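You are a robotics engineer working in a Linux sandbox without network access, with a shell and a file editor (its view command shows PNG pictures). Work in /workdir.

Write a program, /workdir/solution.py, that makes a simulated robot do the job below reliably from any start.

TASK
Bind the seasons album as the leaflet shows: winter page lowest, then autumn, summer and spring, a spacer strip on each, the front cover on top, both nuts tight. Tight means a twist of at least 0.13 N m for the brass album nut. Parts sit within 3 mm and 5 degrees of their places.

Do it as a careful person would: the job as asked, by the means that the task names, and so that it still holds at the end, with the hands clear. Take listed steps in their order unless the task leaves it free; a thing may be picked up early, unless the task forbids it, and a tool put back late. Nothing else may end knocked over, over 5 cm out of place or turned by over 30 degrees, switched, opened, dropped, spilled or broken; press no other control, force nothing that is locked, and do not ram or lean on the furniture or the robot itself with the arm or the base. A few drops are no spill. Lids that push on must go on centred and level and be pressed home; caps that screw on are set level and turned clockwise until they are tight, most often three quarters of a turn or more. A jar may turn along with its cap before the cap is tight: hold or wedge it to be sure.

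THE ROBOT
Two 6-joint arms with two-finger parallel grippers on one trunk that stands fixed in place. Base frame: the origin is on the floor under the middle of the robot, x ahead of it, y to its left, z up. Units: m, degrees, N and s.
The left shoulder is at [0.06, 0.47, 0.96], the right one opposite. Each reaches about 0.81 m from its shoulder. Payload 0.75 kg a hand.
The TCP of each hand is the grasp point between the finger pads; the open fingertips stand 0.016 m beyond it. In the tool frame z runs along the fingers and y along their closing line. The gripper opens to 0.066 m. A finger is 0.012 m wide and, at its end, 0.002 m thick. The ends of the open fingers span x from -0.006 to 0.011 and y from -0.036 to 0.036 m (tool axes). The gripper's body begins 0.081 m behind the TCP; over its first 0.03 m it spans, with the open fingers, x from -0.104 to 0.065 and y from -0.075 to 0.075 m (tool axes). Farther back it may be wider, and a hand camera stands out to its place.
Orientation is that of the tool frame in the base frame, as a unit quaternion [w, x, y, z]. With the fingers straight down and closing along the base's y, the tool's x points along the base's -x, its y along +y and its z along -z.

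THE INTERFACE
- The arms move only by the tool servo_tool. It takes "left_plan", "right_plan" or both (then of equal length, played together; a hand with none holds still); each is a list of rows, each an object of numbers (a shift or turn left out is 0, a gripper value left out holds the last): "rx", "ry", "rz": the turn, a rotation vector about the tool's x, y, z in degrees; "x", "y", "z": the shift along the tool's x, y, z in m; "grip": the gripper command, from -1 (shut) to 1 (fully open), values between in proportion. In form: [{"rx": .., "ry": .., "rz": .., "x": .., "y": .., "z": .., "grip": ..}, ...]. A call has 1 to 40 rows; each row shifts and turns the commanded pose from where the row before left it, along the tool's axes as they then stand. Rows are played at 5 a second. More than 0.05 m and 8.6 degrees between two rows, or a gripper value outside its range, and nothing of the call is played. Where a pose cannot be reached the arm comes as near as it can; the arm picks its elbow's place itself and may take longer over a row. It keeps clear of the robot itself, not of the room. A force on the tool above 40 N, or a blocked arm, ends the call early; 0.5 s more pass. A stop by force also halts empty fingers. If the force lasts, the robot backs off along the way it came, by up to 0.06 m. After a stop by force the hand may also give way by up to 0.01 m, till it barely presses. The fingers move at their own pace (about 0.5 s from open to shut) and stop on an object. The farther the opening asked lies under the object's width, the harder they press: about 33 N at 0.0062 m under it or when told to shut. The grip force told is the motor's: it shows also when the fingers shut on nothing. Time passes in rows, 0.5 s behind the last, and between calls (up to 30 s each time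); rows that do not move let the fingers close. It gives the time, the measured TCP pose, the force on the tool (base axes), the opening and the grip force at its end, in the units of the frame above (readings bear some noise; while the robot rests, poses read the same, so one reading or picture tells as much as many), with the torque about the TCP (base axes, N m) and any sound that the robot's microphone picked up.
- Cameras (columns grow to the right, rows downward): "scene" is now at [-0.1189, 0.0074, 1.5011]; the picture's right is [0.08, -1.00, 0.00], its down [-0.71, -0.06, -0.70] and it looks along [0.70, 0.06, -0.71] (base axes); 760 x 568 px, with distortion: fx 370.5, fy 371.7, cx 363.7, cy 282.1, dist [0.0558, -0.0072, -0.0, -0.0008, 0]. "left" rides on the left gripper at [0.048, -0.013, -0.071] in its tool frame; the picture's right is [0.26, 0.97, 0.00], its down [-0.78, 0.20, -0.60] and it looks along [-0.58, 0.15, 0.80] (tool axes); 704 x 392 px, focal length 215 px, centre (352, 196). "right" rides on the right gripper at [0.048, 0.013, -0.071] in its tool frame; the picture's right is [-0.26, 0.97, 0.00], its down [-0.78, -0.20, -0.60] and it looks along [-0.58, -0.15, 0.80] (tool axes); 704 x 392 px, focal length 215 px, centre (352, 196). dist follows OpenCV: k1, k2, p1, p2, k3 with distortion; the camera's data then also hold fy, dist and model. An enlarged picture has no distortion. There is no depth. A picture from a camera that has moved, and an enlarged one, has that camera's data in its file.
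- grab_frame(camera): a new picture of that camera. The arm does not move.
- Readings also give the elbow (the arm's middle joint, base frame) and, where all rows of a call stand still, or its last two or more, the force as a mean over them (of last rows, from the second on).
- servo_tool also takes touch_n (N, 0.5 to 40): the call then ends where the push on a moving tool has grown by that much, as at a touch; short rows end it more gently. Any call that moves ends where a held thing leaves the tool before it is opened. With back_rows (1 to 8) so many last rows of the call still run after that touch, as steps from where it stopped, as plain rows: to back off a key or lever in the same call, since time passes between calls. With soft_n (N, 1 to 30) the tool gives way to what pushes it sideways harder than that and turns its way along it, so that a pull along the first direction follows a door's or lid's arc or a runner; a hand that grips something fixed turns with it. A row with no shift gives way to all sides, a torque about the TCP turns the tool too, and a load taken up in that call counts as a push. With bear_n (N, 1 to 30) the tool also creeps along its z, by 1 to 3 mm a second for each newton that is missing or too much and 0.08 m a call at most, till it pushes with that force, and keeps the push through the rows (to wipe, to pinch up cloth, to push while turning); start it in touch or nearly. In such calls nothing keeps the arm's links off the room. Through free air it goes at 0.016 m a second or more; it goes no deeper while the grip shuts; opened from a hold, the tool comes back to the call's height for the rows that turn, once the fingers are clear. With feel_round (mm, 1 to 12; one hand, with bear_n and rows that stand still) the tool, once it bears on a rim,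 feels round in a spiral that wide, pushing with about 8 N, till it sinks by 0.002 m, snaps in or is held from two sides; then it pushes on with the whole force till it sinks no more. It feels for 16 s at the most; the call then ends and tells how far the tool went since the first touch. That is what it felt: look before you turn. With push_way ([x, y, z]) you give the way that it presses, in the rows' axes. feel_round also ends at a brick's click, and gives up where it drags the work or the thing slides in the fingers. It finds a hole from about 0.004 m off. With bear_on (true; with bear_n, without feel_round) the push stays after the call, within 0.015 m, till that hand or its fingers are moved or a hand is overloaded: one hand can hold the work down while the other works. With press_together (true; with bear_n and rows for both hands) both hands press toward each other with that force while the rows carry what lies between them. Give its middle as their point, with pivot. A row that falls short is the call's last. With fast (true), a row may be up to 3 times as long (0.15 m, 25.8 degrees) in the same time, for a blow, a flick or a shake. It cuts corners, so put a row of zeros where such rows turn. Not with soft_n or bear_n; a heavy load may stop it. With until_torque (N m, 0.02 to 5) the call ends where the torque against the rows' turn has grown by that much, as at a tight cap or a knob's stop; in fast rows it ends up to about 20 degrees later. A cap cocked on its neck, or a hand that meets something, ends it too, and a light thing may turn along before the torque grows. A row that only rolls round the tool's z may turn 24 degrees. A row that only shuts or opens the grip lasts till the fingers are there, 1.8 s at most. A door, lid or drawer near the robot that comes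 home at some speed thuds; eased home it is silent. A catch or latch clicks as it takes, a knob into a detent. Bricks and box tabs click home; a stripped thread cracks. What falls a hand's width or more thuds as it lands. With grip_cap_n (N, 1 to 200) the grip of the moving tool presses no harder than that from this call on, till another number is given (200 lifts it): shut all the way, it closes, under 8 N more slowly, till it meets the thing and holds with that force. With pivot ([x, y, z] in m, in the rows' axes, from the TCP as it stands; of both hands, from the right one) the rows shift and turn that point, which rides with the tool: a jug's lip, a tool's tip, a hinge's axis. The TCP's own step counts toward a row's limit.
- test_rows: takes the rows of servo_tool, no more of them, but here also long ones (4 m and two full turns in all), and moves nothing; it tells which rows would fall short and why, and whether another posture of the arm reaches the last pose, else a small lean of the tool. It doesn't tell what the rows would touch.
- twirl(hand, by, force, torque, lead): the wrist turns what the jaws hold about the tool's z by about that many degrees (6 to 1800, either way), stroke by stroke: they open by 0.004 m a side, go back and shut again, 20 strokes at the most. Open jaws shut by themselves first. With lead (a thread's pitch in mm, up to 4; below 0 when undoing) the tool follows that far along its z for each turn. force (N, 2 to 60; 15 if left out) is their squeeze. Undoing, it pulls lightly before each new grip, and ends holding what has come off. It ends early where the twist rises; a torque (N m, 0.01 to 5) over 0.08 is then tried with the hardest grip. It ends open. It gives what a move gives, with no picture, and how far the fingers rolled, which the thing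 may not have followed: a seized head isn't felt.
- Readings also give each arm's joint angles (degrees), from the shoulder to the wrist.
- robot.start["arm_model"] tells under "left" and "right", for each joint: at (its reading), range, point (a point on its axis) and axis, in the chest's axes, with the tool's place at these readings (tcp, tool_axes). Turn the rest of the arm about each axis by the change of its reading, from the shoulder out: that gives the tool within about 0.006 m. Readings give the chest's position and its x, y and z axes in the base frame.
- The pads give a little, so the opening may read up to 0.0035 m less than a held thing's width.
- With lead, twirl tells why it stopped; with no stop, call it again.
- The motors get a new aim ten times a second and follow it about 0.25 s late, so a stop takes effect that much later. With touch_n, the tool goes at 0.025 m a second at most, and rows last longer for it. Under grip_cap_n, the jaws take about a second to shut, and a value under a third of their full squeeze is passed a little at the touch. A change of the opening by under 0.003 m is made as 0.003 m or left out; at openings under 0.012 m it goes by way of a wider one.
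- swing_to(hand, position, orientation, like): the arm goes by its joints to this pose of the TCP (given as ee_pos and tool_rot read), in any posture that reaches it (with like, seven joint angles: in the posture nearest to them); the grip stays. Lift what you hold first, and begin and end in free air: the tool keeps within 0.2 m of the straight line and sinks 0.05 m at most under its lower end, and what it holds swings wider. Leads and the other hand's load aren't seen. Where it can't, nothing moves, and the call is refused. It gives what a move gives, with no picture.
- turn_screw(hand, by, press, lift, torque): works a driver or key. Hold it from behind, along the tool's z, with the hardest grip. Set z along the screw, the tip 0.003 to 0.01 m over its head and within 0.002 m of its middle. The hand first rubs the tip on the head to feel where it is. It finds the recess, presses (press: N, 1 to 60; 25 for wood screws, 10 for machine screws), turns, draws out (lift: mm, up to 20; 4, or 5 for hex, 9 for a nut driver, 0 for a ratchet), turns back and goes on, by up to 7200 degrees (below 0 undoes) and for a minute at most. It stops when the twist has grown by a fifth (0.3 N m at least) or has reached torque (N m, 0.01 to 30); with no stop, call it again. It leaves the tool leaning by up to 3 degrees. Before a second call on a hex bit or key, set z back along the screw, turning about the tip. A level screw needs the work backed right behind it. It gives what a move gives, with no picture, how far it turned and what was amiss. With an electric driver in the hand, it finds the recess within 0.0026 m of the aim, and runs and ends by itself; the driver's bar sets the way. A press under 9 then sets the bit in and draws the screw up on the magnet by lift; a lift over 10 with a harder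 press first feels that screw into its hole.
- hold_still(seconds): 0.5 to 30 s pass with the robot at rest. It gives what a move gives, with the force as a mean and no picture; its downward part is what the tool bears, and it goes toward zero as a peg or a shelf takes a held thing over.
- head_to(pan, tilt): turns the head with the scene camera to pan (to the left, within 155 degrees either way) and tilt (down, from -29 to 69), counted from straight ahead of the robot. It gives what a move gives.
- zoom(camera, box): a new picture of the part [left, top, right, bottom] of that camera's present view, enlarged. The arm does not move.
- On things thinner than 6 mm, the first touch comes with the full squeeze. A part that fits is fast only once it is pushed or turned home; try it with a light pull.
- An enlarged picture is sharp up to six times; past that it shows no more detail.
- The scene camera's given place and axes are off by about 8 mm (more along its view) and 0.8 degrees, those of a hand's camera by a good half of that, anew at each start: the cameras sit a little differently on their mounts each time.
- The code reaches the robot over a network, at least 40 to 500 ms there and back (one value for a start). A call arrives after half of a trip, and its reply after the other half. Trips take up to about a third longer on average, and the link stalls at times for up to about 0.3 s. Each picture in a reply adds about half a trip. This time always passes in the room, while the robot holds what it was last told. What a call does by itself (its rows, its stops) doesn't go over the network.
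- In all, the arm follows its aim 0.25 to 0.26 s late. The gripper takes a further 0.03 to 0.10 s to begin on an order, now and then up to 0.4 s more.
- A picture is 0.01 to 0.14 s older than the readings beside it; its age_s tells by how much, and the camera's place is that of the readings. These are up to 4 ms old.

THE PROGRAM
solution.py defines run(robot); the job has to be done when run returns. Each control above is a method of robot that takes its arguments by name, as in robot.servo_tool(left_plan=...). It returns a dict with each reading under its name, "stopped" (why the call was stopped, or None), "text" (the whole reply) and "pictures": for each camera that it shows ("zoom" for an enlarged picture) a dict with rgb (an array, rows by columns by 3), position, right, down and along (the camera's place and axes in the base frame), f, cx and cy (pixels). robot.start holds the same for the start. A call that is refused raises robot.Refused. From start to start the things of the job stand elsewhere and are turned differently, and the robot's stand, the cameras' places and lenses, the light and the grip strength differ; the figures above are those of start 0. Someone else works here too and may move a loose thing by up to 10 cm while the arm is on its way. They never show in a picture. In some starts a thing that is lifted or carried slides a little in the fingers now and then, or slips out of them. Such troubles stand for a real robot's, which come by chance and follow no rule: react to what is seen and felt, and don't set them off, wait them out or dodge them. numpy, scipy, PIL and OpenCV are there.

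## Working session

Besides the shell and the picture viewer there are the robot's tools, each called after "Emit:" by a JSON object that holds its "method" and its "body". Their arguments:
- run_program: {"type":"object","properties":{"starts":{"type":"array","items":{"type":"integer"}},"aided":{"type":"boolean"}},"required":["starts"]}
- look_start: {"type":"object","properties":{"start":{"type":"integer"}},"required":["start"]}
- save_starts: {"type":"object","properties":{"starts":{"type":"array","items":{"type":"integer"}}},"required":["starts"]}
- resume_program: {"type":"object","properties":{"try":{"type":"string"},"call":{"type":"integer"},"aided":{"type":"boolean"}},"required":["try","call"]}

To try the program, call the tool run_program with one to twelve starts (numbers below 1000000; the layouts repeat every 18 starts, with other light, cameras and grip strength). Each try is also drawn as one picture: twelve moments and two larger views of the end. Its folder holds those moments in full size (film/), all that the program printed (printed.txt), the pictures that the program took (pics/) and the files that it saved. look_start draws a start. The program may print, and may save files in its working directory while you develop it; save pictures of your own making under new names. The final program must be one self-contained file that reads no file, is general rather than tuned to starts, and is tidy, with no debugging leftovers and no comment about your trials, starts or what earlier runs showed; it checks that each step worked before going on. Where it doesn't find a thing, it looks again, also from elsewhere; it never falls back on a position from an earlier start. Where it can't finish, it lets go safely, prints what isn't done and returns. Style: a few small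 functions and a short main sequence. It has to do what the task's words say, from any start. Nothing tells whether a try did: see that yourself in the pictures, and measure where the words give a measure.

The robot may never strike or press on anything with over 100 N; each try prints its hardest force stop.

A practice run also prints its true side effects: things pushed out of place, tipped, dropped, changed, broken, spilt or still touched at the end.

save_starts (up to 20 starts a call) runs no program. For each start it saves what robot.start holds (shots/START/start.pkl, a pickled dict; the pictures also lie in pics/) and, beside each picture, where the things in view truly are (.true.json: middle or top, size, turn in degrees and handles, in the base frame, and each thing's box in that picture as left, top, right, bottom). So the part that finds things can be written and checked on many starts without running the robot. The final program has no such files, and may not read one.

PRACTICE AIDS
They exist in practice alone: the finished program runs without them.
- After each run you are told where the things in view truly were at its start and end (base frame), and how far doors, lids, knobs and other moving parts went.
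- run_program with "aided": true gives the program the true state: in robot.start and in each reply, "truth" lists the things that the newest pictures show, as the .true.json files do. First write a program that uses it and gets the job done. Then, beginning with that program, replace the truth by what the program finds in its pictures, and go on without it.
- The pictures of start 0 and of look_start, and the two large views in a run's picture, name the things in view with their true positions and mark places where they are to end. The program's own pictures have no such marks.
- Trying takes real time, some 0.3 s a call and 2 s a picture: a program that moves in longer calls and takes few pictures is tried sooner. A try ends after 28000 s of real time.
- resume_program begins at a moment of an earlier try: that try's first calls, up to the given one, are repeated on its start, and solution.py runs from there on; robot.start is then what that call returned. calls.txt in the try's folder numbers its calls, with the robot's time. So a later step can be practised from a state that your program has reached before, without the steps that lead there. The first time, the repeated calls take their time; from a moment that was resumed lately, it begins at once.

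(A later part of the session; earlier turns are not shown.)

```bash
cd /workdir; cat job.py
```

```text
from plan import *
# ---------------------------------------------------------------- the steps

ORDER = ['winter', 'strip', 'autumn', 'strip', 'summer', 'strip', 'spring', 'strip', 'cover', 'nut', 'nut']
TOPS = np.cumsum([THICK[kind] for kind in ORDER[:-1]])
SEATS = ([shift(-.056 * (kind == 'strip'), 0, z) for kind, z in zip(ORDER[:-2], TOPS)]      # in the album's frame
         + [shift(*hole[:2], TOPS[-1]) for hole in HOLES['cover']])
THREAD_TURNS, PITCH = 6, .001       # a nut slides on till it has so many turns to go
NUT_GRIP = 30       # N; the fingers slip round a tight nut before its thread comes to harm
SNUG, FIRM = .1, .2     # N m; the twist that tells of a nut's seat, and the one that it is then driven to


def sighted(arm, kind, T):
    """The fit of a part that the hand's camera finds close to a pose."""
    view, knob = arm.look(), shift(*KNOB[kind])

    def fit_from(start, nudge):
        return Fit(view, OUTLINE[kind], start @ knob @ twist(nudge) @ inv(knob), 10, (.003, .003, .002, .04, .04, .05))
    fit = fit_from(T, np.zeros(6))
    for again in range(2):
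        if fit.match < .5:
            others = [fit_from(fit.T if again else T, n * nudge)
                      for nudge in np.diag([.006] * 3 + [.12] * 3) for n in (-2, -1, 1, 2)]
            fit = max([fit] + [other for other in others if other.match > fit.match + .08], key=lambda fit: fit.match)
    log('sight', kind, view.picture, view.T, arm.tip, arm.gap, T, fit.T, fit.match)
    say(arm, 'sight', kind, f'{fit.match:.2f} {fit.seen:.2f}', untwist(inv(T) @ fit.T) * MD)
    if fit.match < .35:
        raise Trouble(f'the {kind} is not where it should be')
    return fit


def shut_on(arm, kind, **options):
    arm.open(0, **options)
    say(arm, 'gap', arm.gap, arm.reply[arm.hand + '_gripper_force'])
    if abs(arm.gap - WIDTH[kind]) > .008:
        raise Trouble(f'the fingers missed the {kind}')


def grasp(bench, arm, kind, seen, grip, gap):
    """Looks at a part from close by and shuts the fingers on it; gives its pose."""
    arm.open(gap)
    arm.travel(seen.T @ shift(z=.05) @ grip, bench.terrain())
    fits = [seen, sighted(arm, kind, seen.T)]
    T = fuse(fits)
    if abs((T - seen.T)[2, 3]) < .003 and (kind == 'nut' or min(T[2, 2], seen.T[2, 2]) > .9995):
        T = fuse(fits, seen.T[2, 3])
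    say(arm, 'located', untwist(inv(seen.T) @ T) * MD, T[2, 3] * 1e3)
    arm.slide(T @ shift(z=.014) @ grip)
    arm.settle(T @ shift(z=.014) @ grip, .002, tries=2)
    arm.slide(T @ grip)
    arm.settle(T @ grip, .0013, .6)
    shut_on(arm, kind)
    return T


class Load:
    """A part in the fingers."""

    def __init__(self, bench, arm, kind, T, terrain):
        self.bench, self.arm, self.kind, self.terrain = bench, arm, kind, terrain
        self.held = inv(arm.tip) @ T

    @property
    def T(self):
        return self.arm.tip @ self.held

    def hand(self, place, height=0):
        """The pose of the fingertips that holds the part at a height over a place."""
        return shift(z=height) @ place @ inv(self.held)

    def strain(self, place):
        return strain(self.arm.hand, self.hand(place, .004), self.terrain, finger_points(self.arm.gap), .597)

    def measure(self):
        """Sees how the part sits in the fingers by now."""
        fit = sighted(self.arm, self.kind, self.T)
        ray = unit((fit.T - fit.view.T)[:3, 3]) * (self.kind == 'nut')      # a nut is too small to tell its distance
        self.held = inv(self.arm.tip) @ shift(*ray * (ray @ (self.T - fit.T)[:3, 3])) @ fit.T
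        return fit.view

    def sight_goal(self, view, goal):
        """A nut's goal, moved most of the way to where the cover in the hand's view puts it."""
        view.hide(apply(self.T, solid('nut') * [1.1, 1.1, 1]))
        cover = dict(self.bench.stack)['cover']
        fit = Fit(view, OUTLINE['cover'], cover, 10, (.003, .003, .003, .02, .02, .02))
        move = (fit.T @ inv(cover) @ goal - goal)[:3, 3]
        say(self.arm, 'goal', f'{fit.match:.2f}', move * 1e3)
        return shift(*.75 * move) @ goal if fit.match > .33 and norm(move) < .007 else goal

    def carry(self, place, height):
        self.arm.travel(self.hand(place, height), self.terrain, apply(self.held, solid(self.kind)), .012)

    def put_down(self, place):
        self.carry(place, .014)
        with suppress(Trouble):
            self.measure()
        self.arm.slide(self.hand(place, -.0015), .04)
        say(self.arm, 'put', untwist(inv(place) @ self.T) * MD)

    def lower(self, place, height, shake):
        """Shakes the part down toward a height over its place; gives the height at which its higher hole ends."""
        self.arm.wiggle(self.hand(place, height), shake)
        self.measure()
        say(self.arm, 'stage', f'{height * 1e3:.0f}', hole_offsets(self.kind, self.T, place).ravel() * 1e3)
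        return hole_offsets(self.kind, self.T, place)[:, 2].max()

    def spiral(self, place, count):
        """Places ever farther round one. They lie toward the shoulder, because pressing drives the hand outward."""
        inward = unit((shoulder(self.arm.hand) - place[:3, 3]) * [1, 1, 0])
        return [shift(*.0006 * inward + .001 * np.sqrt(k) * rot_z(2.4 * (k - 1)) @ inward) @ place for k in range(count)]

    def find_posts(self, goal):
        """Tries places round the goal till the posts' ends enter the holes; gives the place where the part then is."""
        top = entry(self.bench, self.kind, goal)
        self.carry(goal, top + .014)
        view = self.measure()
        if self.kind == 'nut':
            goal = self.sight_goal(view, goal)
        for place in self.spiral(goal, 11):
            if not np.isfinite(self.strain(shift(z=top) @ place)):
                break
            self.arm.slide(self.hand(place, top + .006))
            self.arm.settle(self.hand(place, top + .005), .001, tries=3)
            if self.lower(place, top - .006, 1) < top - .002:
                return shift(*hole_offsets(self.kind, self.T, goal).mean(0)[:2] / 2) @ goal
        self.arm.slide(shift(z=.008) @ self.arm.tip)
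        raise Trouble(f'the {self.kind} did not go over the posts')

    def thread(self, goal):
        """Lowers the part along the posts in short stages, levelling it anew after each and easing it where it catches."""
        places = self.spiral(goal if on_posts(self.bench, self.kind, self.T, goal) else self.find_posts(goal), 7)
        height, catches = hole_offsets(self.kind, self.T, goal)[:, 2].max(), 0
        enough = min(.003, entry(self.bench, self.kind, goal) - TIP_LENGTH - .001)
        for _ in range(0 if self.kind == 'nut' else 25):
            if height < enough or catches == len(places):
                break
            if catches:
                self.arm.settle(self.hand(places[catches], height + .002), .0008, tries=2)
            start, target = height, max(height - (.008 if self.kind in FLATS or catches else .012), -.003)
            height = self.lower(places[catches], target, .8 if catches else .55)
            catches = catches + 1 if start - height < (start - target) / 4 else 0


def withdraw(bench, arm):
    """Lets go, and takes the hand out of the scene camera's way."""
    for _ in range(3):
        with suppress(Trouble):
            arm.open(min(OPEN, max(arm.gap, .018) + .012))
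            arm.slide(shift(z=.025) @ arm.tip)
            arm.travel(arm.rest, bench.terrain(), margin=.03)
            return arm.swing(arm.rest)


def easiest(bench, kind, goal):
    """The easiest first leg of a loose part toward its goal, if any; one that lies on or by the stack goes first."""
    choices = []
    for fit in bench.all(kind):
        x, y, z = (inv(bench.album) @ fit.T)[:3, 3]
        in_the_way = (abs(x) < .115 and y > -.095) or z > THICK[kind] - THICK['back'] + .002
        for cramped in (False, True):
            cost, *leg = plan(bench, kind, fit, goal, cramped)
            if np.isfinite(cost):
                cost += 50 * max(0, .7 - fit.match) + 15 * bench.doubt(fit) + 5 * cramped - 25 * in_the_way
                choices.append((cost, fit, *leg))
                break
    return min(choices, key=lambda choice: choice[0])[1:] if choices else None


def push(bench, kind):
    """Pushes a part that no hand can grip where it lies toward the open."""
    if not bench.all(kind):
        raise Trouble(f'no {kind} is to be seen')
    seen = min(bench.all(kind), key=bench.doubt)
    bench.missed.append(seen.T[:3, 3])
    arm, start, way = plan_push(bench, kind, seen)
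    say(arm, 'plan push', kind, seen.T[:3, 3] * 1e3, way * 1e3, f'lean {np.degrees(np.arccos(-start[2, 2])):.0f}')
    try:
        arm.open(0)
        arm.travel(shift(z=.03) @ start, bench.terrain())
        arm.settle(shift(z=.015) @ start, .002, tries=2)
        for step in shift(), shift(*way), shift(*.9 * way) @ shift(z=.025):
            arm.slide(step @ start, .03)
            say(arm, 'push', (arm.tip - start)[:3, 3] * 1e3)
    finally:
        withdraw(bench, arm)


def transfer(bench, kind, seen, arm, grip, gap, place, last):
    """Moves a loose part one leg toward its goal; if that fails, it is put down again."""
    say(arm, 'plan', kind, f'{gap:.3f} {seen.match:.2f}', last, seen.T[:3, 3] * 1e3, f'tilt {np.degrees(np.arccos(min(1, seen.T[2, 2]))):.0f} yaw {heading(seen.T) * 57.3:.0f} {heading(place) * 57.3:.0f} lean {np.degrees(np.arctan2(-grip[2, 0], -grip[2, 2])):.0f} az {np.degrees(np.arctan2(-grip[0, 1], grip[1, 1])):.0f}')
    load = None
    try:
        load = Load(bench, arm, kind, grasp(bench, arm, kind, seen, grip, gap), bench.terrain(seen))
        (load.thread if last else load.put_down)(place)
    except Trouble:
        bench.missed.append(seen.T[:3, 3])
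        if load and not on_posts(bench, kind, load.T, place):
            with suppress(Trouble):
                shut_on(arm, kind)
                load.put_down(min(spots(bench, kind, load.terrain) or [seen.T], key=load.strain))
        raise
    finally:
        withdraw(bench, arm)


def seated(bench, kind, seat):
    """Whether a part has come to lie at its seat since the last step."""
    bench.look_at_album()
    goal = bench.album @ seat
    fit = Fit(bench.now, OUTLINE[kind], goal, 10, (.003, .003, .0002, .003, .003, .03))
    say(bench.arms[0], 'seated', kind, f'{fit.match:.2f}', recoloured(kind, bench.now, goal, bench.before, goal), untwist(inv(goal) @ fit.T) * MD)
    return (fit.match > .3 and norm(hole_offsets(kind, fit.T, goal), axis=1).max() < .003
            and recoloured(kind, bench.now, goal, bench.before, goal))


def put_on(bench, wanted, seat):
    """Brings the first of the wanted parts to its seat, trying anew as things go wrong."""
    kind, bench.missed = wanted[0], []
    for _ in range(12):
        bench.survey(wanted)
        try:
            if leg := easiest(bench, kind, bench.album @ seat):
                transfer(bench, kind, *leg)
            else:
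                push(bench, kind)
        except Trouble as trouble:
            print(f'Once more, as {trouble}.')
            say(bench.arms[0], 'TROUBLE', trouble)
        if seated(bench, kind, seat):
            return
    raise Trouble(f'the {kind} could not be put on')


class Spanner:
    """A hand that turns a nut stroke by stroke, and counts the turns."""

    def __init__(self, bench, seat):
        self.bench, self.seat, self.turns = bench, seat, 0
        self.arm, self.poses = None, []

    def approach(self):
        self.arm, self.poses = plan_stroke(self.bench, self.bench.album @ self.seat, self.bench.terrain())
        say(self.arm, 'plan stroke', 5 * len(self.poses) - 5, f'lean {np.degrees(np.arccos(-self.poses[0][2, 2])):.0f}')
        self.arm.open(GAP['nut'])
        self.line_up()

    def line_up(self):
        """Sets the open fingers round the nut, from above and with the command fixed anew."""
        self.arm.travel(shift(z=.03) @ self.poses[0], self.bench.terrain())
        self.arm.swing(shift(z=.035) @ self.poses[0])
        self.arm.settle(shift(z=.02) @ self.poses[0], .0015, tries=3)
        self.arm.slide(self.poses[0])

    def stroke(self, degrees, limit):
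        """Turns the nut by so much at most and goes back open; tells whether the twist reached the limit."""
        drift = (self.arm.tip - self.poses[0])[:3, 3]
        if norm(drift[:2]) > .0045 or drift[2] > .003:
            say(self.arm, 'line up')
            self.line_up()
        arm, start = self.arm, self.arm.tip
        shut_on(arm, 'nut', grip_cap_n=NUT_GRIP)
        try:
            arm.play(arm.leg(self.poses[:int(degrees / 5) + 1]), learn=0, until_torque=limit)
        except Trouble as trouble:
            if 'torque' not in str(trouble):
                raise
        reached, turned = bool(arm.reply['stopped']), -np.degrees(heading(arm.tip @ inv(start)))
        self.turns += turned / 360
        n = min(len(self.poses), max(2, round(turned / 5) + 1))
        say(arm, 'roll', f"{arm.tip[:3, 2] @ arm.reply[arm.hand + '_ft_torque']:.2f}", [l for l in arm.reply['text'].splitlines() if 'sound' in l or 'crack' in l])
        say(arm, 'stroke', f'{degrees:.0f} {limit} turned {turned:.0f} {self.turns:.2f}', (arm.tip - self.poses[n - 1])[:3, 3] * 1e3, truth(arm)[-1:], 'stopped' if reached else '')
        arm.open(GAP['nut'] - .006)
        arm.play(arm.leg(self.poses[:n][::-1]))
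        say(arm, 'back', (arm.tip - self.poses[0])[:3, 3] * 1e3)
        return reached

    def drive(self):
        """Runs the nut down and drives it home, in short strokes at the last lest the fingers roll off it."""
        for _ in range(100):
            if self.stroke(max(30, 360 * (THREAD_TURNS - .2 - self.turns)), SNUG):
                self.stroke(30, FIRM)
                self.stroke(30, FIRM)
                if self.turns > THREAD_TURNS + .25:
                    return True
            if self.turns > THREAD_TURNS + 1.5:
                break
        return False


def tighten(bench, seat):
    spanner = Spanner(bench, seat)
    for _ in range(4):
        tight = False
        try:
            spanner.approach()
            tight = spanner.drive()
        except Trouble as trouble:
            print(f'Once more, as {trouble}.')
            say(bench.arms[0], 'TROUBLE', trouble)
        if spanner.arm:
            withdraw(bench, spanner.arm)
        if seated(bench, 'nut', seat) and tight:
            return
        spanner.turns = min(spanner.turns, THREAD_TURNS + .5)
    raise Trouble('the nut could not be made tight')


def run(robot):
    robot = Counted(robot)
    bench = Bench(robot)
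    try:
        calibrate(bench, ORDER)
        log('state', state(bench))
        for k, (kind, seat) in enumerate(zip(ORDER, SEATS)):
            save(bench, k)
            put_on(bench, ORDER[k:], shift(z=THREAD_TURNS * PITCH * (kind == 'nut')) @ seat)
            if kind == 'nut':
                tighten(bench, seat)
            bench.bound.append((kind, seat))
            bench.before = bench.now
        save(bench, 11)
        print('The album is bound.')
    except Trouble as trouble:
        print(f"Not finished, as {trouble}. Still to do: {', '.join(ORDER[len(bench.bound):])}.")
    finally:
        dump()
```

```bash
cd /workdir; cat kin.py; cat dev.py; cat dev0.py; cat ed.py
```

```text
"""Binds the seasons album with two soft, loosely calibrated arms.

The scene camera maps the parts, and each arm is calibrated against that map through its own camera.
Every part is then picked, measured in the fingers, lined up over the posts and lowered.
Lengths are in metres and angles in radians, unless a name or comment says otherwise.
"""
from contextlib import suppress
from functools import cached_property
from itertools import product

import cv2
import numpy as np
from numpy.linalg import inv, norm
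from scipy.optimize import least_squares
from scipy.spatial.transform import Rotation


class Trouble(Exception):
    """A step that didn't work."""


# ---------------------------------------------------------------- poses

def rot_z(a):
    return np.array([[np.cos(a), -np.sin(a), 0], [np.sin(a), np.cos(a), 0], [0, 0, 1]])


def rot_y(a):
    return np.array([[np.cos(a), 0, np.sin(a)], [0, 1, 0], [-np.sin(a), 0, np.cos(a)]])


def pose(R=np.eye(3), p=0):
    T = np.eye(4)
    T[:3, :3], T[:3, 3] = R, p
    return T


def shift(x=0, y=0, z=0):
    return pose(p=[x, y, z])


def twist(d):
    return pose(cv2.Rodrigues(np.array(d[3:], float))[0], d[:3])


def untwist(T):
    return np.r_[T[:3, 3], Rotation.from_matrix(T[:3, :3]).as_rotvec()]


def apply(T, points):
    return points @ T[:3, :3].T + T[:3, 3]


def unit(v):
    return v / (norm(v, axis=-1, keepdims=True) + 1e-12)


def block(x, y, z, step=.01):
    """Points that fill a box."""
    axes = [np.linspace(a, b, int(np.ceil((b - a) / step)) + 1) for a, b in (x, y, z)]
    return np.stack(np.meshgrid(*axes), -1).reshape(-1, 3)


def heading(T):
    return np.arctan2(T[1, 0], T[0, 0])


def levelled(T):
    return pose(rot_z(heading(T)), T[:3, 3])


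def pointing(azimuth, lean):
    """A hand whose fingers point down, leaning out toward an azimuth with its camera behind."""
    return rot_z(azimuth) @ rot_y(np.pi - lean)


# ---------------------------------------------------------------- the arms' geometry

SIDE = {'left': 1, 'right': -1}
LINKS = np.array([[0, 0, 0], [.05955, 0, .3], [0, 0, 0], [0, 0, .3], [0, 0, 0], [0, 0, .2]])
TIP = shift(.0025, 0, .016)     # the point between the fingers' ends, from the TCP
OPEN = .066


def shoulder(hand):
    return np.array([.06, .47 * SIDE[hand], .96])


def chain(hand, q):
    """The TCP's pose, and each joint's place and axis."""
    R, p, places, axes = np.eye(3), shoulder(hand), [], []
    for k, (angle, link) in enumerate(zip(q, LINKS)):
        bends = k in (1, 2, 4)
        places.append(p)
        axes.append(R[:, 1 if bends else 2])
        R = R @ (rot_y(angle) if bends else rot_z(angle))
        p = p + R @ link
    return pose(R, p), np.array(places), np.array(axes)


def forward(hand, q):
    return chain(hand, q)[0]


def inverse(hand, T):
    """Joint angles for a TCP pose; beyond its reach the arm is stretched out."""
    wrist = T[:3, 3] - LINKS[5, 2] * T[:3, 2] - shoulder(hand)
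    upper, fore, crank = norm(LINKS[1]), LINKS[3, 2], np.arctan2(LINKS[1, 0], LINKS[1, 2])
    yaw = np.arctan2(wrist[1], wrist[0])
    bend = np.arccos(np.clip((wrist @ wrist - upper ** 2 - fore ** 2) / (2 * upper * fore), -1, 1))
    lift = np.arctan2(norm(wrist[:2]), wrist[2]) - np.arctan2(fore * np.sin(bend), upper + fore * np.cos(bend))
    M = (rot_z(yaw) @ rot_y(lift + bend)).T @ T[:3, :3]
    return np.array([yaw, lift - crank, bend + crank, np.arctan2(M[1, 2], M[0, 2]),
                     np.arccos(np.clip(M[2, 2], -1, 1)), np.arctan2(M[2, 1], -M[2, 0])])


def weight_torque(hand, q):
    """What the arm's own weight asks of each joint, roughly (N m)."""
    T, places, axes = chain(hand, q)
    masses = np.array([.8, .7, .7]) * (np.array([1, 2, 5]) >= np.arange(6)[:, None])
    centres = np.array([places[1:3].mean(0), places[3:5].mean(0), apply(T, np.array([-.01, 0, -.12]))])
    moment = masses @ centres - masses.sum(1)[:, None] * places
    return 9.8 * (moment[:, 0] * axes[:, 1] - moment[:, 1] * axes[:, 0])


def true_tip(hand, q, errors):
    """Where the fingertips truly are, given the joints' offsets and sag and the shoulder's shift."""
    q = q + errors[:6] + errors[6:12] * weight_torque(hand, q)
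    return shift(*errors[12:15]) @ forward(hand, q) @ TIP


def read_pose(reply, hand):
    return pose(Rotation.from_quat(np.roll(reply[hand + '_tool_rot'], -1)).as_matrix(), reply[hand + '_ee_pos'])


from cal import *
import pickle, time
LOG = []; OUT = open('say.txt', 'w')
np.set_printoptions(precision=2, suppress=True, linewidth=200)
MD = np.array([1e3, 1e3, 1e3, 57.3, 57.3, 57.3])
def log(*a):
    LOG.append(pickle.dumps(a))
def say(arm, *a):
    print(f'{arm.robot.t:4.0f}s #{arm.robot.n}', arm.hand[0], *a, file=OUT, flush=True)
def dump():
    pickle.dump(LOG, open('log.pkl', 'wb'))
def state(bench):
    return dict(album=bench.album, head=bench.head.errors, bound=bench.bound, arms=[(a.errors, a.mount, a.extra, a.aim, a.way) for a in bench.arms])
class Counted:
    def __init__(self, robot): self.__dict__.update(robot=robot, n=0, t=0)
    def __getattr__(self, name):
        a = getattr(self.robot, name)
        if name in ('start', 'Refused'): return a
        def call(**kw):
            self.n += 1
            r = a(**kw); self.t = r.get('t', self.t)
            return r
        return call
def save(bench, k):
    R = bench.head.robot
    d = dict(k=k, album=bench.album, bound=bench.bound, before=(bench.before.picture, bench.before.T), head={a: b for a, b in vars(bench.head).items() if a != 'robot'},
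             arms=[{a: b for a, b in vars(arm).items() if a != 'robot'} for arm in bench.arms])
    pickle.dump(d, open(f'state{k}_{R.n}.pkl', 'wb'))
def restore(robot, path):
    d = pickle.load(open(path, 'rb'))
    bench = Bench.__new__(Bench); bench.head = Head.__new__(Head); bench.arms = [Arm.__new__(Arm) for _ in SIDE]
    for o, v in zip([bench.head] + bench.arms, [d['head']] + d['arms']): vars(o).update(v, robot=robot)
    bench.album, bench.bound, bench.loose, bench.missed = d['album'], d['bound'], [], []
    if 'before' in d: bench.now = bench.before = View(*d['before'])
    return bench, d['k']
def truth(arm):
    if not arm.robot.start.get('truth') and not globals().get('AIDED'): return ''
    t = arm.robot.grab_frame(camera=arm.hand).get('truth')
    t = t['things'] if isinstance(t, dict) else t
    return [(x['centre'], x.get('yaw'), x.get('tilt')) for x in (t or []) if 'nut' in x['name'] and x['centre'][2] > .79]
def say(*a): pass
def log(*a): pass
def sub(f, a, b):
    s=open(f).read(); assert s.count(a)==1,(f,a[:50],s.count(a)); open(f,'w').write(s.replace(a,b))
def between(f, a, b, new):
    s=open(f).read(); i=s.index(a); j=s.index(b,i) if b else len(s); open(f,'w').write(s[:i]+new+s[j:])
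```

```bash
cd /workdir; cat vis.py
```

```text
from kin import *
# ---------------------------------------------------------------- the parts' outlines
# An outline has a row for each bit of edge, in the part's frame (origin: the middle of its top face):
# place (0:3), tangent (3:6), the way to its paint (6:9), which paint (9), the depth of the side wall
# that shows below it (10) and, for the flanks of a round rod, the signed radius (11).

def rectangle(x, y, width, height, degrees=0):
    corners = np.array([[-1, -1], [1, -1], [1, 1], [-1, 1]]) * [width / 2, height / 2]
    return corners @ rot_z(np.radians(degrees))[:2, :2].T + [x, y]


def circle(x, y, radius, sides=14):
    a = np.arange(sides) * 2 * np.pi / sides
    return np.c_[np.cos(a), np.sin(a)] * radius / np.cos(np.pi / sides) + [x, y]


def edges(corners, z=0, paint=0, inside=1, wall=0, step=4):
    """The edge round an anticlockwise polygon, in mm."""
    rows = []
    for a, b in zip(np.array(corners), np.roll(corners, -1, 0)):
        count, (tx, ty) = max(1, round(norm(b - a) / step)), unit(b - a)
        rows += [[*(a + (b - a) * (k + .5) / count), z, tx, ty, 0, -ty * inside, tx * inside, 0, paint, wall, 0]
                 for k in range(count)]
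    return rows


def holes(x):
    return edges(circle(x, 30, 3.3), inside=-1) + edges(circle(x, -30, 3.3), inside=-1)


def posts(lowest):
    return [[-56, y, z, 0, 0, 1, 0, 0, 0, 1, 0, r] for y in (-30, 30) for z in range(lowest, 59, 2) for r in (-2.9, 2.9)]


def metres(rows):
    return np.array(rows, float) / [1000, 1000, 1000, 1, 1, 1, 1, 1, 1, 1, 1000, 1000]


def page(photo_turn):
    return metres(edges(rectangle(0, 0, 129.6, 89.8), wall=3) + holes(-56)
                  + [[-44.3, y, 0, 0, 1, 0, -1, 0, 0, 0, 0, 0] for y in range(-40, 41, 5)]
                  + edges(rectangle(35.8, -32, 47, 14.7), paint=1)
                  + edges(rectangle(-16.3, 8.35, 47.9, 56.8, photo_turn), paint=1)
                  + edges(circle(31, 2, 5, 10), z=9, paint=1))


def fingers(gap):
    """The fingers' silhouettes as the hand's camera sees them, from the point between their ends."""
    rows = []
    for s in (1, -1):
        for x, way, inward in ((.0053, [.21, s * .41, -1], [-1, 0, 0]), (-.0053, [-.29, s * .07, -1], [0, s, 0])):
            rows += [[*(t * np.array(way) + [x, s * gap / 2, 0]), *unit(np.array(way)), *inward, s + 1, 0, 0]
                     for t in np.linspace(.002, .024, 12)]
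        rows += [[x, s * gap / 2, 0, 1, 0, 0, 0, s, 0, s + 1, 0, 0] for x in np.linspace(-.004, .004, 8)]
    return np.array(rows)


HEART = [(10, -25.6), (14, -18.5), (26.5, -7.5), (29.2, -1), (26.5, 6), (19.5, 8.4), (12.5, 5.5), (10, 1),
         (7.5, 5.5), (.5, 8.4), (-6.5, 6), (-9.2, -1), (-6.5, -7.5), (6, -18.5)]
OUTLINE = dict(
    winter=page(5), autumn=page(2), summer=page(-1), spring=page(-4),
    cover=metres(edges(rectangle(0, 0, 136, 96), wall=4) + holes(-56) + edges(HEART, z=10, paint=1, wall=10)),
    strip=metres(edges(rectangle(0, 0, 17.8, 89.8), wall=9, step=3) + holes(0)),
    nut=metres(edges(circle(0, 0, 10.1, 24), z=-.5, wall=9) + edges(circle(0, 0, 3, 12), paint=1)),
    back=metres(edges(rectangle(1.8, 0, 122.1, 82.3), inside=-1) + edges(rectangle(0, -.2, 135.4, 94.8), wall=4, step=6) + posts(4)))
COLOUR = dict(winter=(66, 1, -31), autumn=(67, 14, 42), summer=(85, -9, 42), spring=(65, -35, 27),    # Lab
              cover=(29, 30, 10), strip=(54, 8, 29), nut=(24, 8, 28), back=(25, 25, 9))
THICK = dict(winter=.003, autumn=.003, summer=.003, spring=.003, cover=.004, strip=.009, nut=.010, back=.004)
PAGES = ('winter', 'autumn', 'summer', 'spring')
FLATS = PAGES + ('cover',)
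REST = .008     # the bars that pages and cover are laid out on


# ---------------------------------------------------------------- seeing

def camera_pose(picture):
    u, _, v = np.linalg.svd(np.c_[picture['right'], picture['down'], picture['along']])
    return pose(u @ v, picture['position'])


class View:
    """A picture, the pose of the camera that took it, and the reading which that pose comes from."""

    def __init__(self, picture, T, reading=None):
        self.picture, self.T, self.reading = picture, T, reading
        self.rgb = picture['rgb'].astype('f4') / 255
        self.lab = cv2.cvtColor(cv2.GaussianBlur(self.rgb, (0, 0), .8), cv2.COLOR_RGB2Lab)

    def balanced(self, points, gamma):
        """The colours at these points without the picture's cast, with its middle tones shifted by a gamma."""
        rgb = cv2.remap(self.rgb, self.project(points).astype('f4'), None, cv2.INTER_LINEAR)
        return cv2.cvtColor(np.clip((rgb / self.white) ** gamma * .86, 0, 1), cv2.COLOR_RGB2Lab)

    @cached_property
    def white(self):
        return np.percentile(self.rgb.reshape(-1, 3), 95, 0).astype('f4')

    def project(self, points):
        p, local = self.picture, apply(inv(self.T), points)
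        x = local[..., :2] / np.maximum(local[..., 2:], 1e-3)
        if 'dist' in p:
            k1, k2, p1, p2, k3 = p['dist']
            r = (x * x).sum(-1, keepdims=True)
            x = x * (1 + k1 * r + k2 * r ** 2 + k3 * r ** 3) + 2 * x * (x @ [p2, p1])[..., None] + r * [p2, p1]
        return x * [p['f'], p.get('fy', p['f'])] + [p['cx'] - .5, p['cy'] - .5]

    def at(self, pixels):
        return cv2.remap(self.lab, pixels.astype('f4'), None, cv2.INTER_LINEAR, borderValue=(np.nan,) * 3)

    def hide(self, points):
        """Blanks what lies behind these points' hull."""
        hull = cv2.convexHull(np.clip(self.project(points), -9000, 9000).astype('i4'))
        self.lab[cv2.fillConvexPoly(np.zeros(self.lab.shape[:2], 'u1'), hull, 1) > 0] = np.nan

    def hide_fingers(self, tip, gap):
        for s in (1, -1):
            self.hide(apply(tip, np.array([[x * (.0065 + .3 * t), s * (gap / 2 - .001 + y * (.002 + .5 * t)), .001 - t]
                                           for t in (0, .055) for x in (-1, 1) for y in (0, 1)])))


def silhouette(view, outline, T):
    """An outline's points as seen from the camera, their pixels, and the picture's way to their paint."""
    points, tangent, inward = outline[:, :3].copy(), outline[:, 3:6], outline[:, 6:9]
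    to_eye = apply(inv(T), view.T[:3, 3]) - points
    points[:, 2] -= outline[:, 10] * ((to_eye * inward).sum(1) < 0)
    flank = np.cross(tangent, to_eye)
    flank = unit(flank) * outline[:, 11:]
    points += flank
    pixels, ahead, within = (view.project(apply(T, points + 1e-4 * d)) for d in (0, tangent, inward - unit(flank)))
    normals = unit(ahead - pixels)[:, ::-1] * [1, -1]
    return points, pixels, normals * np.sign(((within - pixels) * normals).sum(1))[:, None]


def edge_candidates(view, paints, pixels, normals, reach):
    """Offsets along each normal at which an edge lies, weighed by its strength and the paint beside it."""
    s = np.arange(-reach - 4, reach + 5)
    profile = view.at(pixels[:, None] + s[:, None] * normals[:, None]) * [.7, 1, 1]
    slope = norm(profile[:, 2:] - profile[:, :-2], axis=2)
    a, b, c = slope[:, 2:-4], slope[:, 3:-3], slope[:, 4:-2]
    offsets = s[4:-4] + .5 * (a - c) / np.minimum(a - 2 * b + c, -1e-6)
    weights = ((b > a) & (b >= c)) * b * b / (b * b + 16)
    beside = profile[:, 7:-1] * [.6, 1, 1]
    seen = np.isfinite(beside[:, reach, 0] + b[:, reach])
    for paint in np.unique(paints[seen]):
        mine = paints == paint
        weights[mine] /= 1 + ((beside[mine] - np.median(beside[mine & seen, reach], 0)) ** 2).sum(2) / 200
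    return np.nan_to_num(offsets), np.nan_to_num(weights), seen


def lenient(misses):
    """Misses in standard deviations, shrunk so that a wild one doesn't rule a fit."""
    return misses / (1 + misses @ misses / 9) ** .35


class Fit:
    """An outline matched to a picture's edges, starting from a pose that is off by about `spread`."""

    def __init__(self, view, outline, start, reach=8, spread=(.01, .01, .01, .1, .1, .1)):
        T, prior = start, np.diag(1 / np.square(spread))
        for reach in (reach, max(4, reach // 2), 3):
            points, pixels, normals = silhouette(view, outline, T)
            offsets, weights, seen = edge_candidates(view, outline[:, 9], pixels, normals, reach)
            J = np.stack([((view.project(apply(T @ twist(1e-5 * e), points)) - pixels) * normals).sum(1) / 1e-5
                          for e in np.eye(6)], 1)
            step, gone = np.zeros(6), untwist(inv(start) @ T)
            for blur in np.geomspace(reach * .6, max(.7, reach * .2), 8):
                pull = weights * np.exp(-.5 * ((offsets - (J @ step)[:, None]) / blur) ** 2)
                JW = J.T / (pull.sum(1) + .15) / max(blur, 1) ** 2
                info = JW * pull.sum(1) @ J
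                step = np.linalg.solve(info + prior, JW @ (pull * offsets).sum(1) - prior @ gone)
            T = T @ twist(step)
        self.view, self.T, self.hits, self.seen = view, T, pull.max(1), seen.mean()
        self.match = self.hits.sum() / max(seen.sum(), .25 * len(seen))
        self.camera = inv(T) @ view.T
        ray = np.r_[self.camera[:3, 3], 0, 0, 0] * .003
        floor = np.diag(np.square([.00015, .00015, .00015, .003, .003, .002])) + np.outer(ray, ray)
        self.root = np.linalg.cholesky(inv(inv(info + np.eye(6)) + floor)).T

    def covers(self, point):
        """Whether the part's middle is in line with a point, as the camera sees it."""
        eye = self.view.T[:3, 3]
        return norm(np.cross(point - eye, unit(self.T[:3, 3] - eye))) < .015

    def miss(self, camera, T):
        """How badly these poses of the camera and the part agree with the picture."""
        D = self.camera @ inv(camera) @ T
        return lenient(self.root @ np.r_[D[:3, 3], D[2, 1], D[0, 2], D[1, 0]])


def find_fingers(view):
    """The open fingers in a hand camera's view whose pose is given from their ends."""
    outline = fingers(OPEN)
    _, pixels, normals = silhouette(view, outline, pose())
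    starts = [pose(p=view.T[:3, :3] @ d * .001) for d in np.mgrid[-16:17, -16:17, -15:16:5].reshape(3, -1).T]
    pixels = np.array([view.project(apply(T, outline[:, :3])) for T in starts])
    darker = np.nan_to_num(view.at(pixels - 2 * normals) - view.at(pixels + 2 * normals))[..., 0]
    start = starts[np.clip(darker, -20, 20).sum(1).argmax()]
    return Fit(view, outline, start, 4, (.004, .004, .004, .01, .01, .01))


def likeness(lab, kind):
    """How much these colours look like a part's, from 0 to 1."""
    hue, chroma = unit(np.array(COLOUR[kind][1:])), norm(COLOUR[kind][1:])
    off = (lab - COLOUR[kind]) @ np.array([[1 / 14, 0, 0], [0, *hue / (.3 * chroma)], [0, -hue[1] / 8, hue[0] / 8]]).T
    return cv2.blur(np.exp(-.5 * (off ** 2).sum(2)).astype('f4'), (2, 2))


def colour_guesses(view, kind, plane, reach, count, gammas=(.7, 1, 1.4)):
    """The likeliest poses of a part within a reach (x, y) of a plane's origin, by its colour, with their scores."""
    cell = .002
    x, y = np.meshgrid(*[np.arange(-r - .08, r + .08, cell) for r in reach], indexing='ij')
    grid = np.dstack([x, y, 0 * x])
    maps = np.dstack([likeness(view.balanced(apply(plane, grid), gamma), kind) for gamma in gammas])
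    rim = OUTLINE[kind]
    rim = rim[(rim[:, 9] == 0) & ((rim[:, 10] > 0) | (kind in ('back', 'strip')))]
    turns, scores = np.radians(np.arange(0, 1 if kind == 'nut' else 180, 5)), []
    for turn in turns:
        kernel = np.zeros((101, 101), 'f4')
        for depth in (.0035, -.005):
            i = np.round((rim[:, :3] + depth * rim[:, 6:9]) @ rot_z(turn).T / cell).astype(int) + 50
            np.add.at(kernel, (i[:, 0], i[:, 1]), np.sign(depth) / len(rim))
        scores.append(np.atleast_3d(cv2.filter2D(maps, -1, kernel, borderType=cv2.BORDER_CONSTANT)).max(2))
    best, turn = np.max(scores, 0) * (abs(grid[..., :2]) < reach).all(2), turns[np.argmax(scores, 0)]
    for _ in range(count):
        i = np.unravel_index(best.argmax(), best.shape)
        yield best[i], plane @ pose(rot_z(turn[i]), grid[i])
        best[norm(grid - grid[i], axis=2) < .02] = 0


def either_way(view, kind, T):
    """The fit of a part that lies at about this pose, or turned end for end."""
    return max((Fit(view, OUTLINE[kind], T @ pose(rot_z(a)), 8, (.01, .01, .01, .08, .08, .1)) for a in (0, np.pi)),
               key=lambda fit: fit.match)


def detect(view, kind, plane, reach, count=1):
    """Fits of the parts of a kind that lie level within a reach of a plane's origin, the best first."""
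    found = []
    for score, T in colour_guesses(view, kind, plane, reach, count + 3):
        if score > .15 and all(norm((T - f.T)[:2, 3]) > .02 for _, f in found):
            fit = either_way(view, kind, T)
            if score * fit.match ** 2 > .1:
                found.append((score * fit.match ** 2, fit))
    return [fit for _, fit in sorted(found, key=lambda f: -f[0])[:count]]


def detect_askew(view, kind, near):
    """The best fit of a part that lies at any slope close to a point."""
    slopes = [rot_z(2.4 * k) @ rot_y(.125 * np.sqrt(k)) for k in range(60)]
    planes = [pose(R, near) for R in slopes if R[:, 2] @ unit(view.T[:3, 3] - near) > .25]
    guesses = [guess for plane in planes for guess in colour_guesses(view, kind, plane, (.03, .03), 1, [1])]
    fit = max((either_way(view, kind, T) for _, T in sorted(guesses, key=lambda g: -g[0])[:20]), key=lambda fit: fit.match)
    return Fit(view, OUTLINE[kind], fit.T, 5)
```

```bash
cd /workdir; cat arm.py
```

```text
from vis import *
# ---------------------------------------------------------------- the robot

BODY = apply(inv(TIP), np.vstack([block((-.025, .025), (-.075, .075), (-.108, -.081)),
                                  block((.04, .068), (-.027, .027), (-.095, -.068)),
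                                  block((-.104, -.025), (-.03, .03), (-.135, -.08), .014),
                                  block((-.045, .045), (-.045, .045), (-.24, -.11), .03)]))
SHAKEN = [0, 2, 3, 4, 5]    # the shoulder's friction is too great to be shaken free


def finger_points(gap):
    return np.array([[x * (.0053 + .27 * t), s * (gap / 2 + .41 * t), -t]
                     for t in np.linspace(0, .08, 11) for x in (-1, -.5, 0, .5, 1) for s in (1, -1)])


def lag(hand, q, way):
    """How far each joint's command has to lie beyond its goal, for weight and for friction the way it goes."""
    load = weight_torque(hand, q)
    sag = np.array([0, -.07, -.55, 0, .07, 0]) - np.array([0, .171, 0, .6, 1.05, 0]) * load
    return np.radians(sag + way * np.array([.22, .28 + .064 * load[1], .28, .12, .17, .17]))


def tremor(q, row, size):
    """Quick swings that free the SHAKEN joints; those of the base and the elbow go with `size`."""
    c, s = np.cos(1.3 * row), np.sin(1.3 * row)
    return np.array([.009 * size * np.sin(1.7 * row), 0, -.008 * size * s,
                     .01 * c / np.sin(q[4]), .01 * s, -.01 * c / np.tan(q[4])])


class Head:
    """The scene camera."""
    SPREAD = np.array([.008, .008, .012, .012, .012, .012])

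    def __init__(self, robot):
        self.robot, self.errors, self.whole = robot, np.zeros(6), robot.start['pictures']['scene']

    def camera(self, reading, errors):
        return reading @ twist(errors)

    def turn(self, pan, tilt):
        self.robot.head_to(pan=pan, tilt=tilt)
        self.whole = self.robot.grab_frame(camera='scene')['pictures']['scene']

    def look(self, point, radius):
        """An enlarged view of the table round a point."""
        size = np.array(self.whole['rgb'].shape[1::-1])
        corners = View(self.whole, camera_pose(self.whole)).project(point + block((-.6, .6), (-1, 1), (0, 0), 2) * radius)
        half = size * np.clip((np.ptp(corners, axis=0) / size).max(), 1 / 7, 1) / 2
        middle = np.clip((corners.min(0) + corners.max(0)) / 2, half, size - half)
        picture = self.robot.zoom(camera='scene', box=[*map(float, np.r_[middle - half, middle + half])])['pictures']['zoom']
        return View(picture, self.camera(camera_pose(picture), self.errors), camera_pose(picture))


class Arm:
    """An arm with its hand and camera. Poses given to it and told by it are true poses of the fingertips."""
    SPREAD = np.repeat([.03, .06, .003, .02, .002, .0005, .008], 3)

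    def __init__(self, robot, hand):
        self.robot, self.hand, self.errors = robot, hand, np.zeros(21)
        self.mount = inv(read_pose(robot.start, hand) @ TIP) @ camera_pose(robot.start['pictures'][hand])
        self.way, self.extra = np.zeros(6), np.zeros(6)
        self.read(robot.start)
        self.aim = self.q

    def read(self, reply):
        self.q, self.gap = inverse(self.hand, read_pose(reply, self.hand)), reply[self.hand + '_gripper_width']
        self.reply = reply

    @property
    def tip(self):
        return true_tip(self.hand, self.q, self.errors)

    def solve(self, T):
        """The joint readings at which the fingertips have this pose."""
        true = inverse(self.hand, shift(*-self.errors[12:15]) @ T @ inv(TIP))
        q = true - self.errors[:6]
        for _ in range(2):
            q = true - self.errors[:6] - self.errors[6:12] * weight_torque(self.hand, q)
        return q

    def camera(self, reading, errors):
        return true_tip(self.hand, reading, errors) @ twist(errors[15:]) @ self.mount

    def look(self):
        picture = self.robot.grab_frame(camera=self.hand)['pictures'][self.hand]
        view = View(picture, self.camera(self.q, self.errors), self.q)
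        view.hide_fingers(self.tip, self.gap)
        return view

    def call(self, control, **arguments):
        """Uses one of the robot's controls, and keeps track of the arm."""
        try:
            self.read(control(**arguments))
            fault = self.reply['stopped']
        except self.robot.Refused as refusal:
            fault = refusal
        if fault:
            self.aim, self.way = self.q + lag(self.hand, self.q, 0) + self.extra, np.zeros(6)
            raise Trouble(f'the {self.hand} arm was stopped ({fault})')

    def open(self, gap, **options):
        self.call(self.robot.servo_tool, **{self.hand + '_plan': [{'grip': 2 * gap / OPEN - 1}]}, **options)

    def rows_to(self, aim):
        """The rows that take the command to these joint angles."""
        def step(a, b):
            d = untwist(inv(forward(self.hand, a)) @ forward(self.hand, b))
            return np.r_[d[:3], np.degrees(d[3:])]
        whole = step(self.aim, aim)
        aims = np.linspace(self.aim, aim, 2 + int(max(norm(whole[:3]) / .045, norm(whole[3:]) / 8.3)))
        self.aim = aim
        return [dict(zip(('x', 'y', 'z', 'rx', 'ry', 'rz'), step(a, b).tolist())) for a, b in zip(aims, aims[1:])]

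    def play(self, path, shake=0, learn=.3, **options):
        """Runs through joint angles, a row each, making up for sag and friction, and learns from what it misses by."""
        rows, peak = [], self.q
        for k, q in enumerate(path):
            gone = q - peak
            moves = (gone * self.way > 0) | (abs(gone) > np.radians(.12))
            self.way, peak = np.where(moves, np.sign(gone), self.way), np.where(moves, q, peak)
            if shake:
                self.way[SHAKEN], peak[SHAKEN] = 0, q[SHAKEN]
            fade = min(1, (len(path) - 1 - k) / 4) * (shake > 0)
            rows += self.rows_to(peak + lag(self.hand, q, self.way) + self.extra + fade * tremor(q, k, shake))
        for k in range(0, len(rows), 40):
            self.call(self.robot.servo_tool, **{self.hand + '_plan': rows[k:k + 40]}, **options)
        log('play', self.hand, np.array(path), self.aim, self.q, self.way, shake, self.extra)
        self.extra = np.clip(self.extra + learn * (peak - self.q), -.01, .01)

    def leg(self, poses, speed=.15):
        """Joint angles for each row of a move through these poses that starts and ends gently."""
        steps = np.array([untwist(inv(a) @ b) for a, b in zip(poses, poses[1:])])
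        time = np.r_[0, np.cumsum(np.maximum(norm(steps[:, :3], axis=1) / speed, norm(steps[:, 3:], axis=1) / .65) + 1e-9)]
        count = int(np.ceil(5 * time[-1])) + 3
        pace = np.minimum(np.minimum(np.arange(count) + 1, (count - np.arange(count)) ** 2 / 3), 3)
        angles = np.array([self.solve(T) for T in poses])
        return list(np.array([np.interp(np.cumsum(pace) / pace.sum() * time[-1], time, a) for a in angles.T]).T)

    def line(self, start, goal, speed=.15):
        step = untwist(inv(start) @ goal)
        return self.leg([start @ twist(step * s) for s in np.linspace(0, 1, 12)], speed)

    def slide(self, goal, speed=.08):
        self.play(self.line(self.tip, goal, speed))

    def travel(self, goal, terrain, load=np.zeros((0, 3)), margin=.015):
        """Goes to a pose, lifting the hand and its load just clear of what stands on the way."""
        points = np.vstack([BODY, finger_points(self.gap), load])
        poses = [true_tip(self.hand, q, self.errors) for q in np.linspace(self.q, self.solve(goal), 60)]
        lift = np.array([max(0, margin - terrain.clearance(apply(T, points))) for T in poses])
        along = np.r_[0, np.cumsum([norm(untwist(inv(a) @ b) * [1, 1, 1, .1, .1, .1]) for a, b in zip(poses, poses[1:])])]
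        lift = (lift - np.maximum(abs(along - along[:, None]) - .025, 0)).max(1)
        poses = [shift(z=z) @ T for z, T in zip(lift, poses)]
        self.play((self.line(self.tip, poses[0]) if lift[0] > .001 else []) + self.leg(poses)
                  + (self.line(poses[-1], goal, .08) if lift[-1] > .001 else []))

    def wiggle(self, goal, shake, rows=13, learn=0):
        """Makes a short move while shaking, so that neither the joints nor a held part stick."""
        pace = np.minimum(np.arange(1, rows + 1) / max(rows - 4, 1), 1)
        self.play(self.q + np.outer(pace, self.solve(goal) - self.q), shake, learn)

    def settle(self, goal, tolerance, shake=1, tries=4):
        """Moves till the fingertips are at a pose, as well as sticking joints allow."""
        for _ in range(tries):
            self.wiggle(goal, shake, 8, .4)
            say(self, 'settle', (self.tip - goal)[:3, 3] * 1e3)
            if norm((self.tip - goal)[:3, 3] * [1, 1, .6]) < tolerance:
                return

    def swing(self, T):
        """Goes to a pose in free air by the robot's own way, which also fixes where the command stands."""
        before, self.aim = self.q, self.solve(T)
        T = forward(self.hand, self.aim)
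        self.call(self.robot.swing_to, hand=self.hand, position=T[:3, 3].tolist(),
                  orientation=np.roll(Rotation.from_matrix(T[:3, :3]).as_quat(), 1).tolist())
        self.way, self.extra = np.sign(self.q - before), np.zeros(6)

    @property
    def rest(self):
        return pose(pointing(0, 0), [.3, .5 * SIDE[self.hand], 1.03])
```

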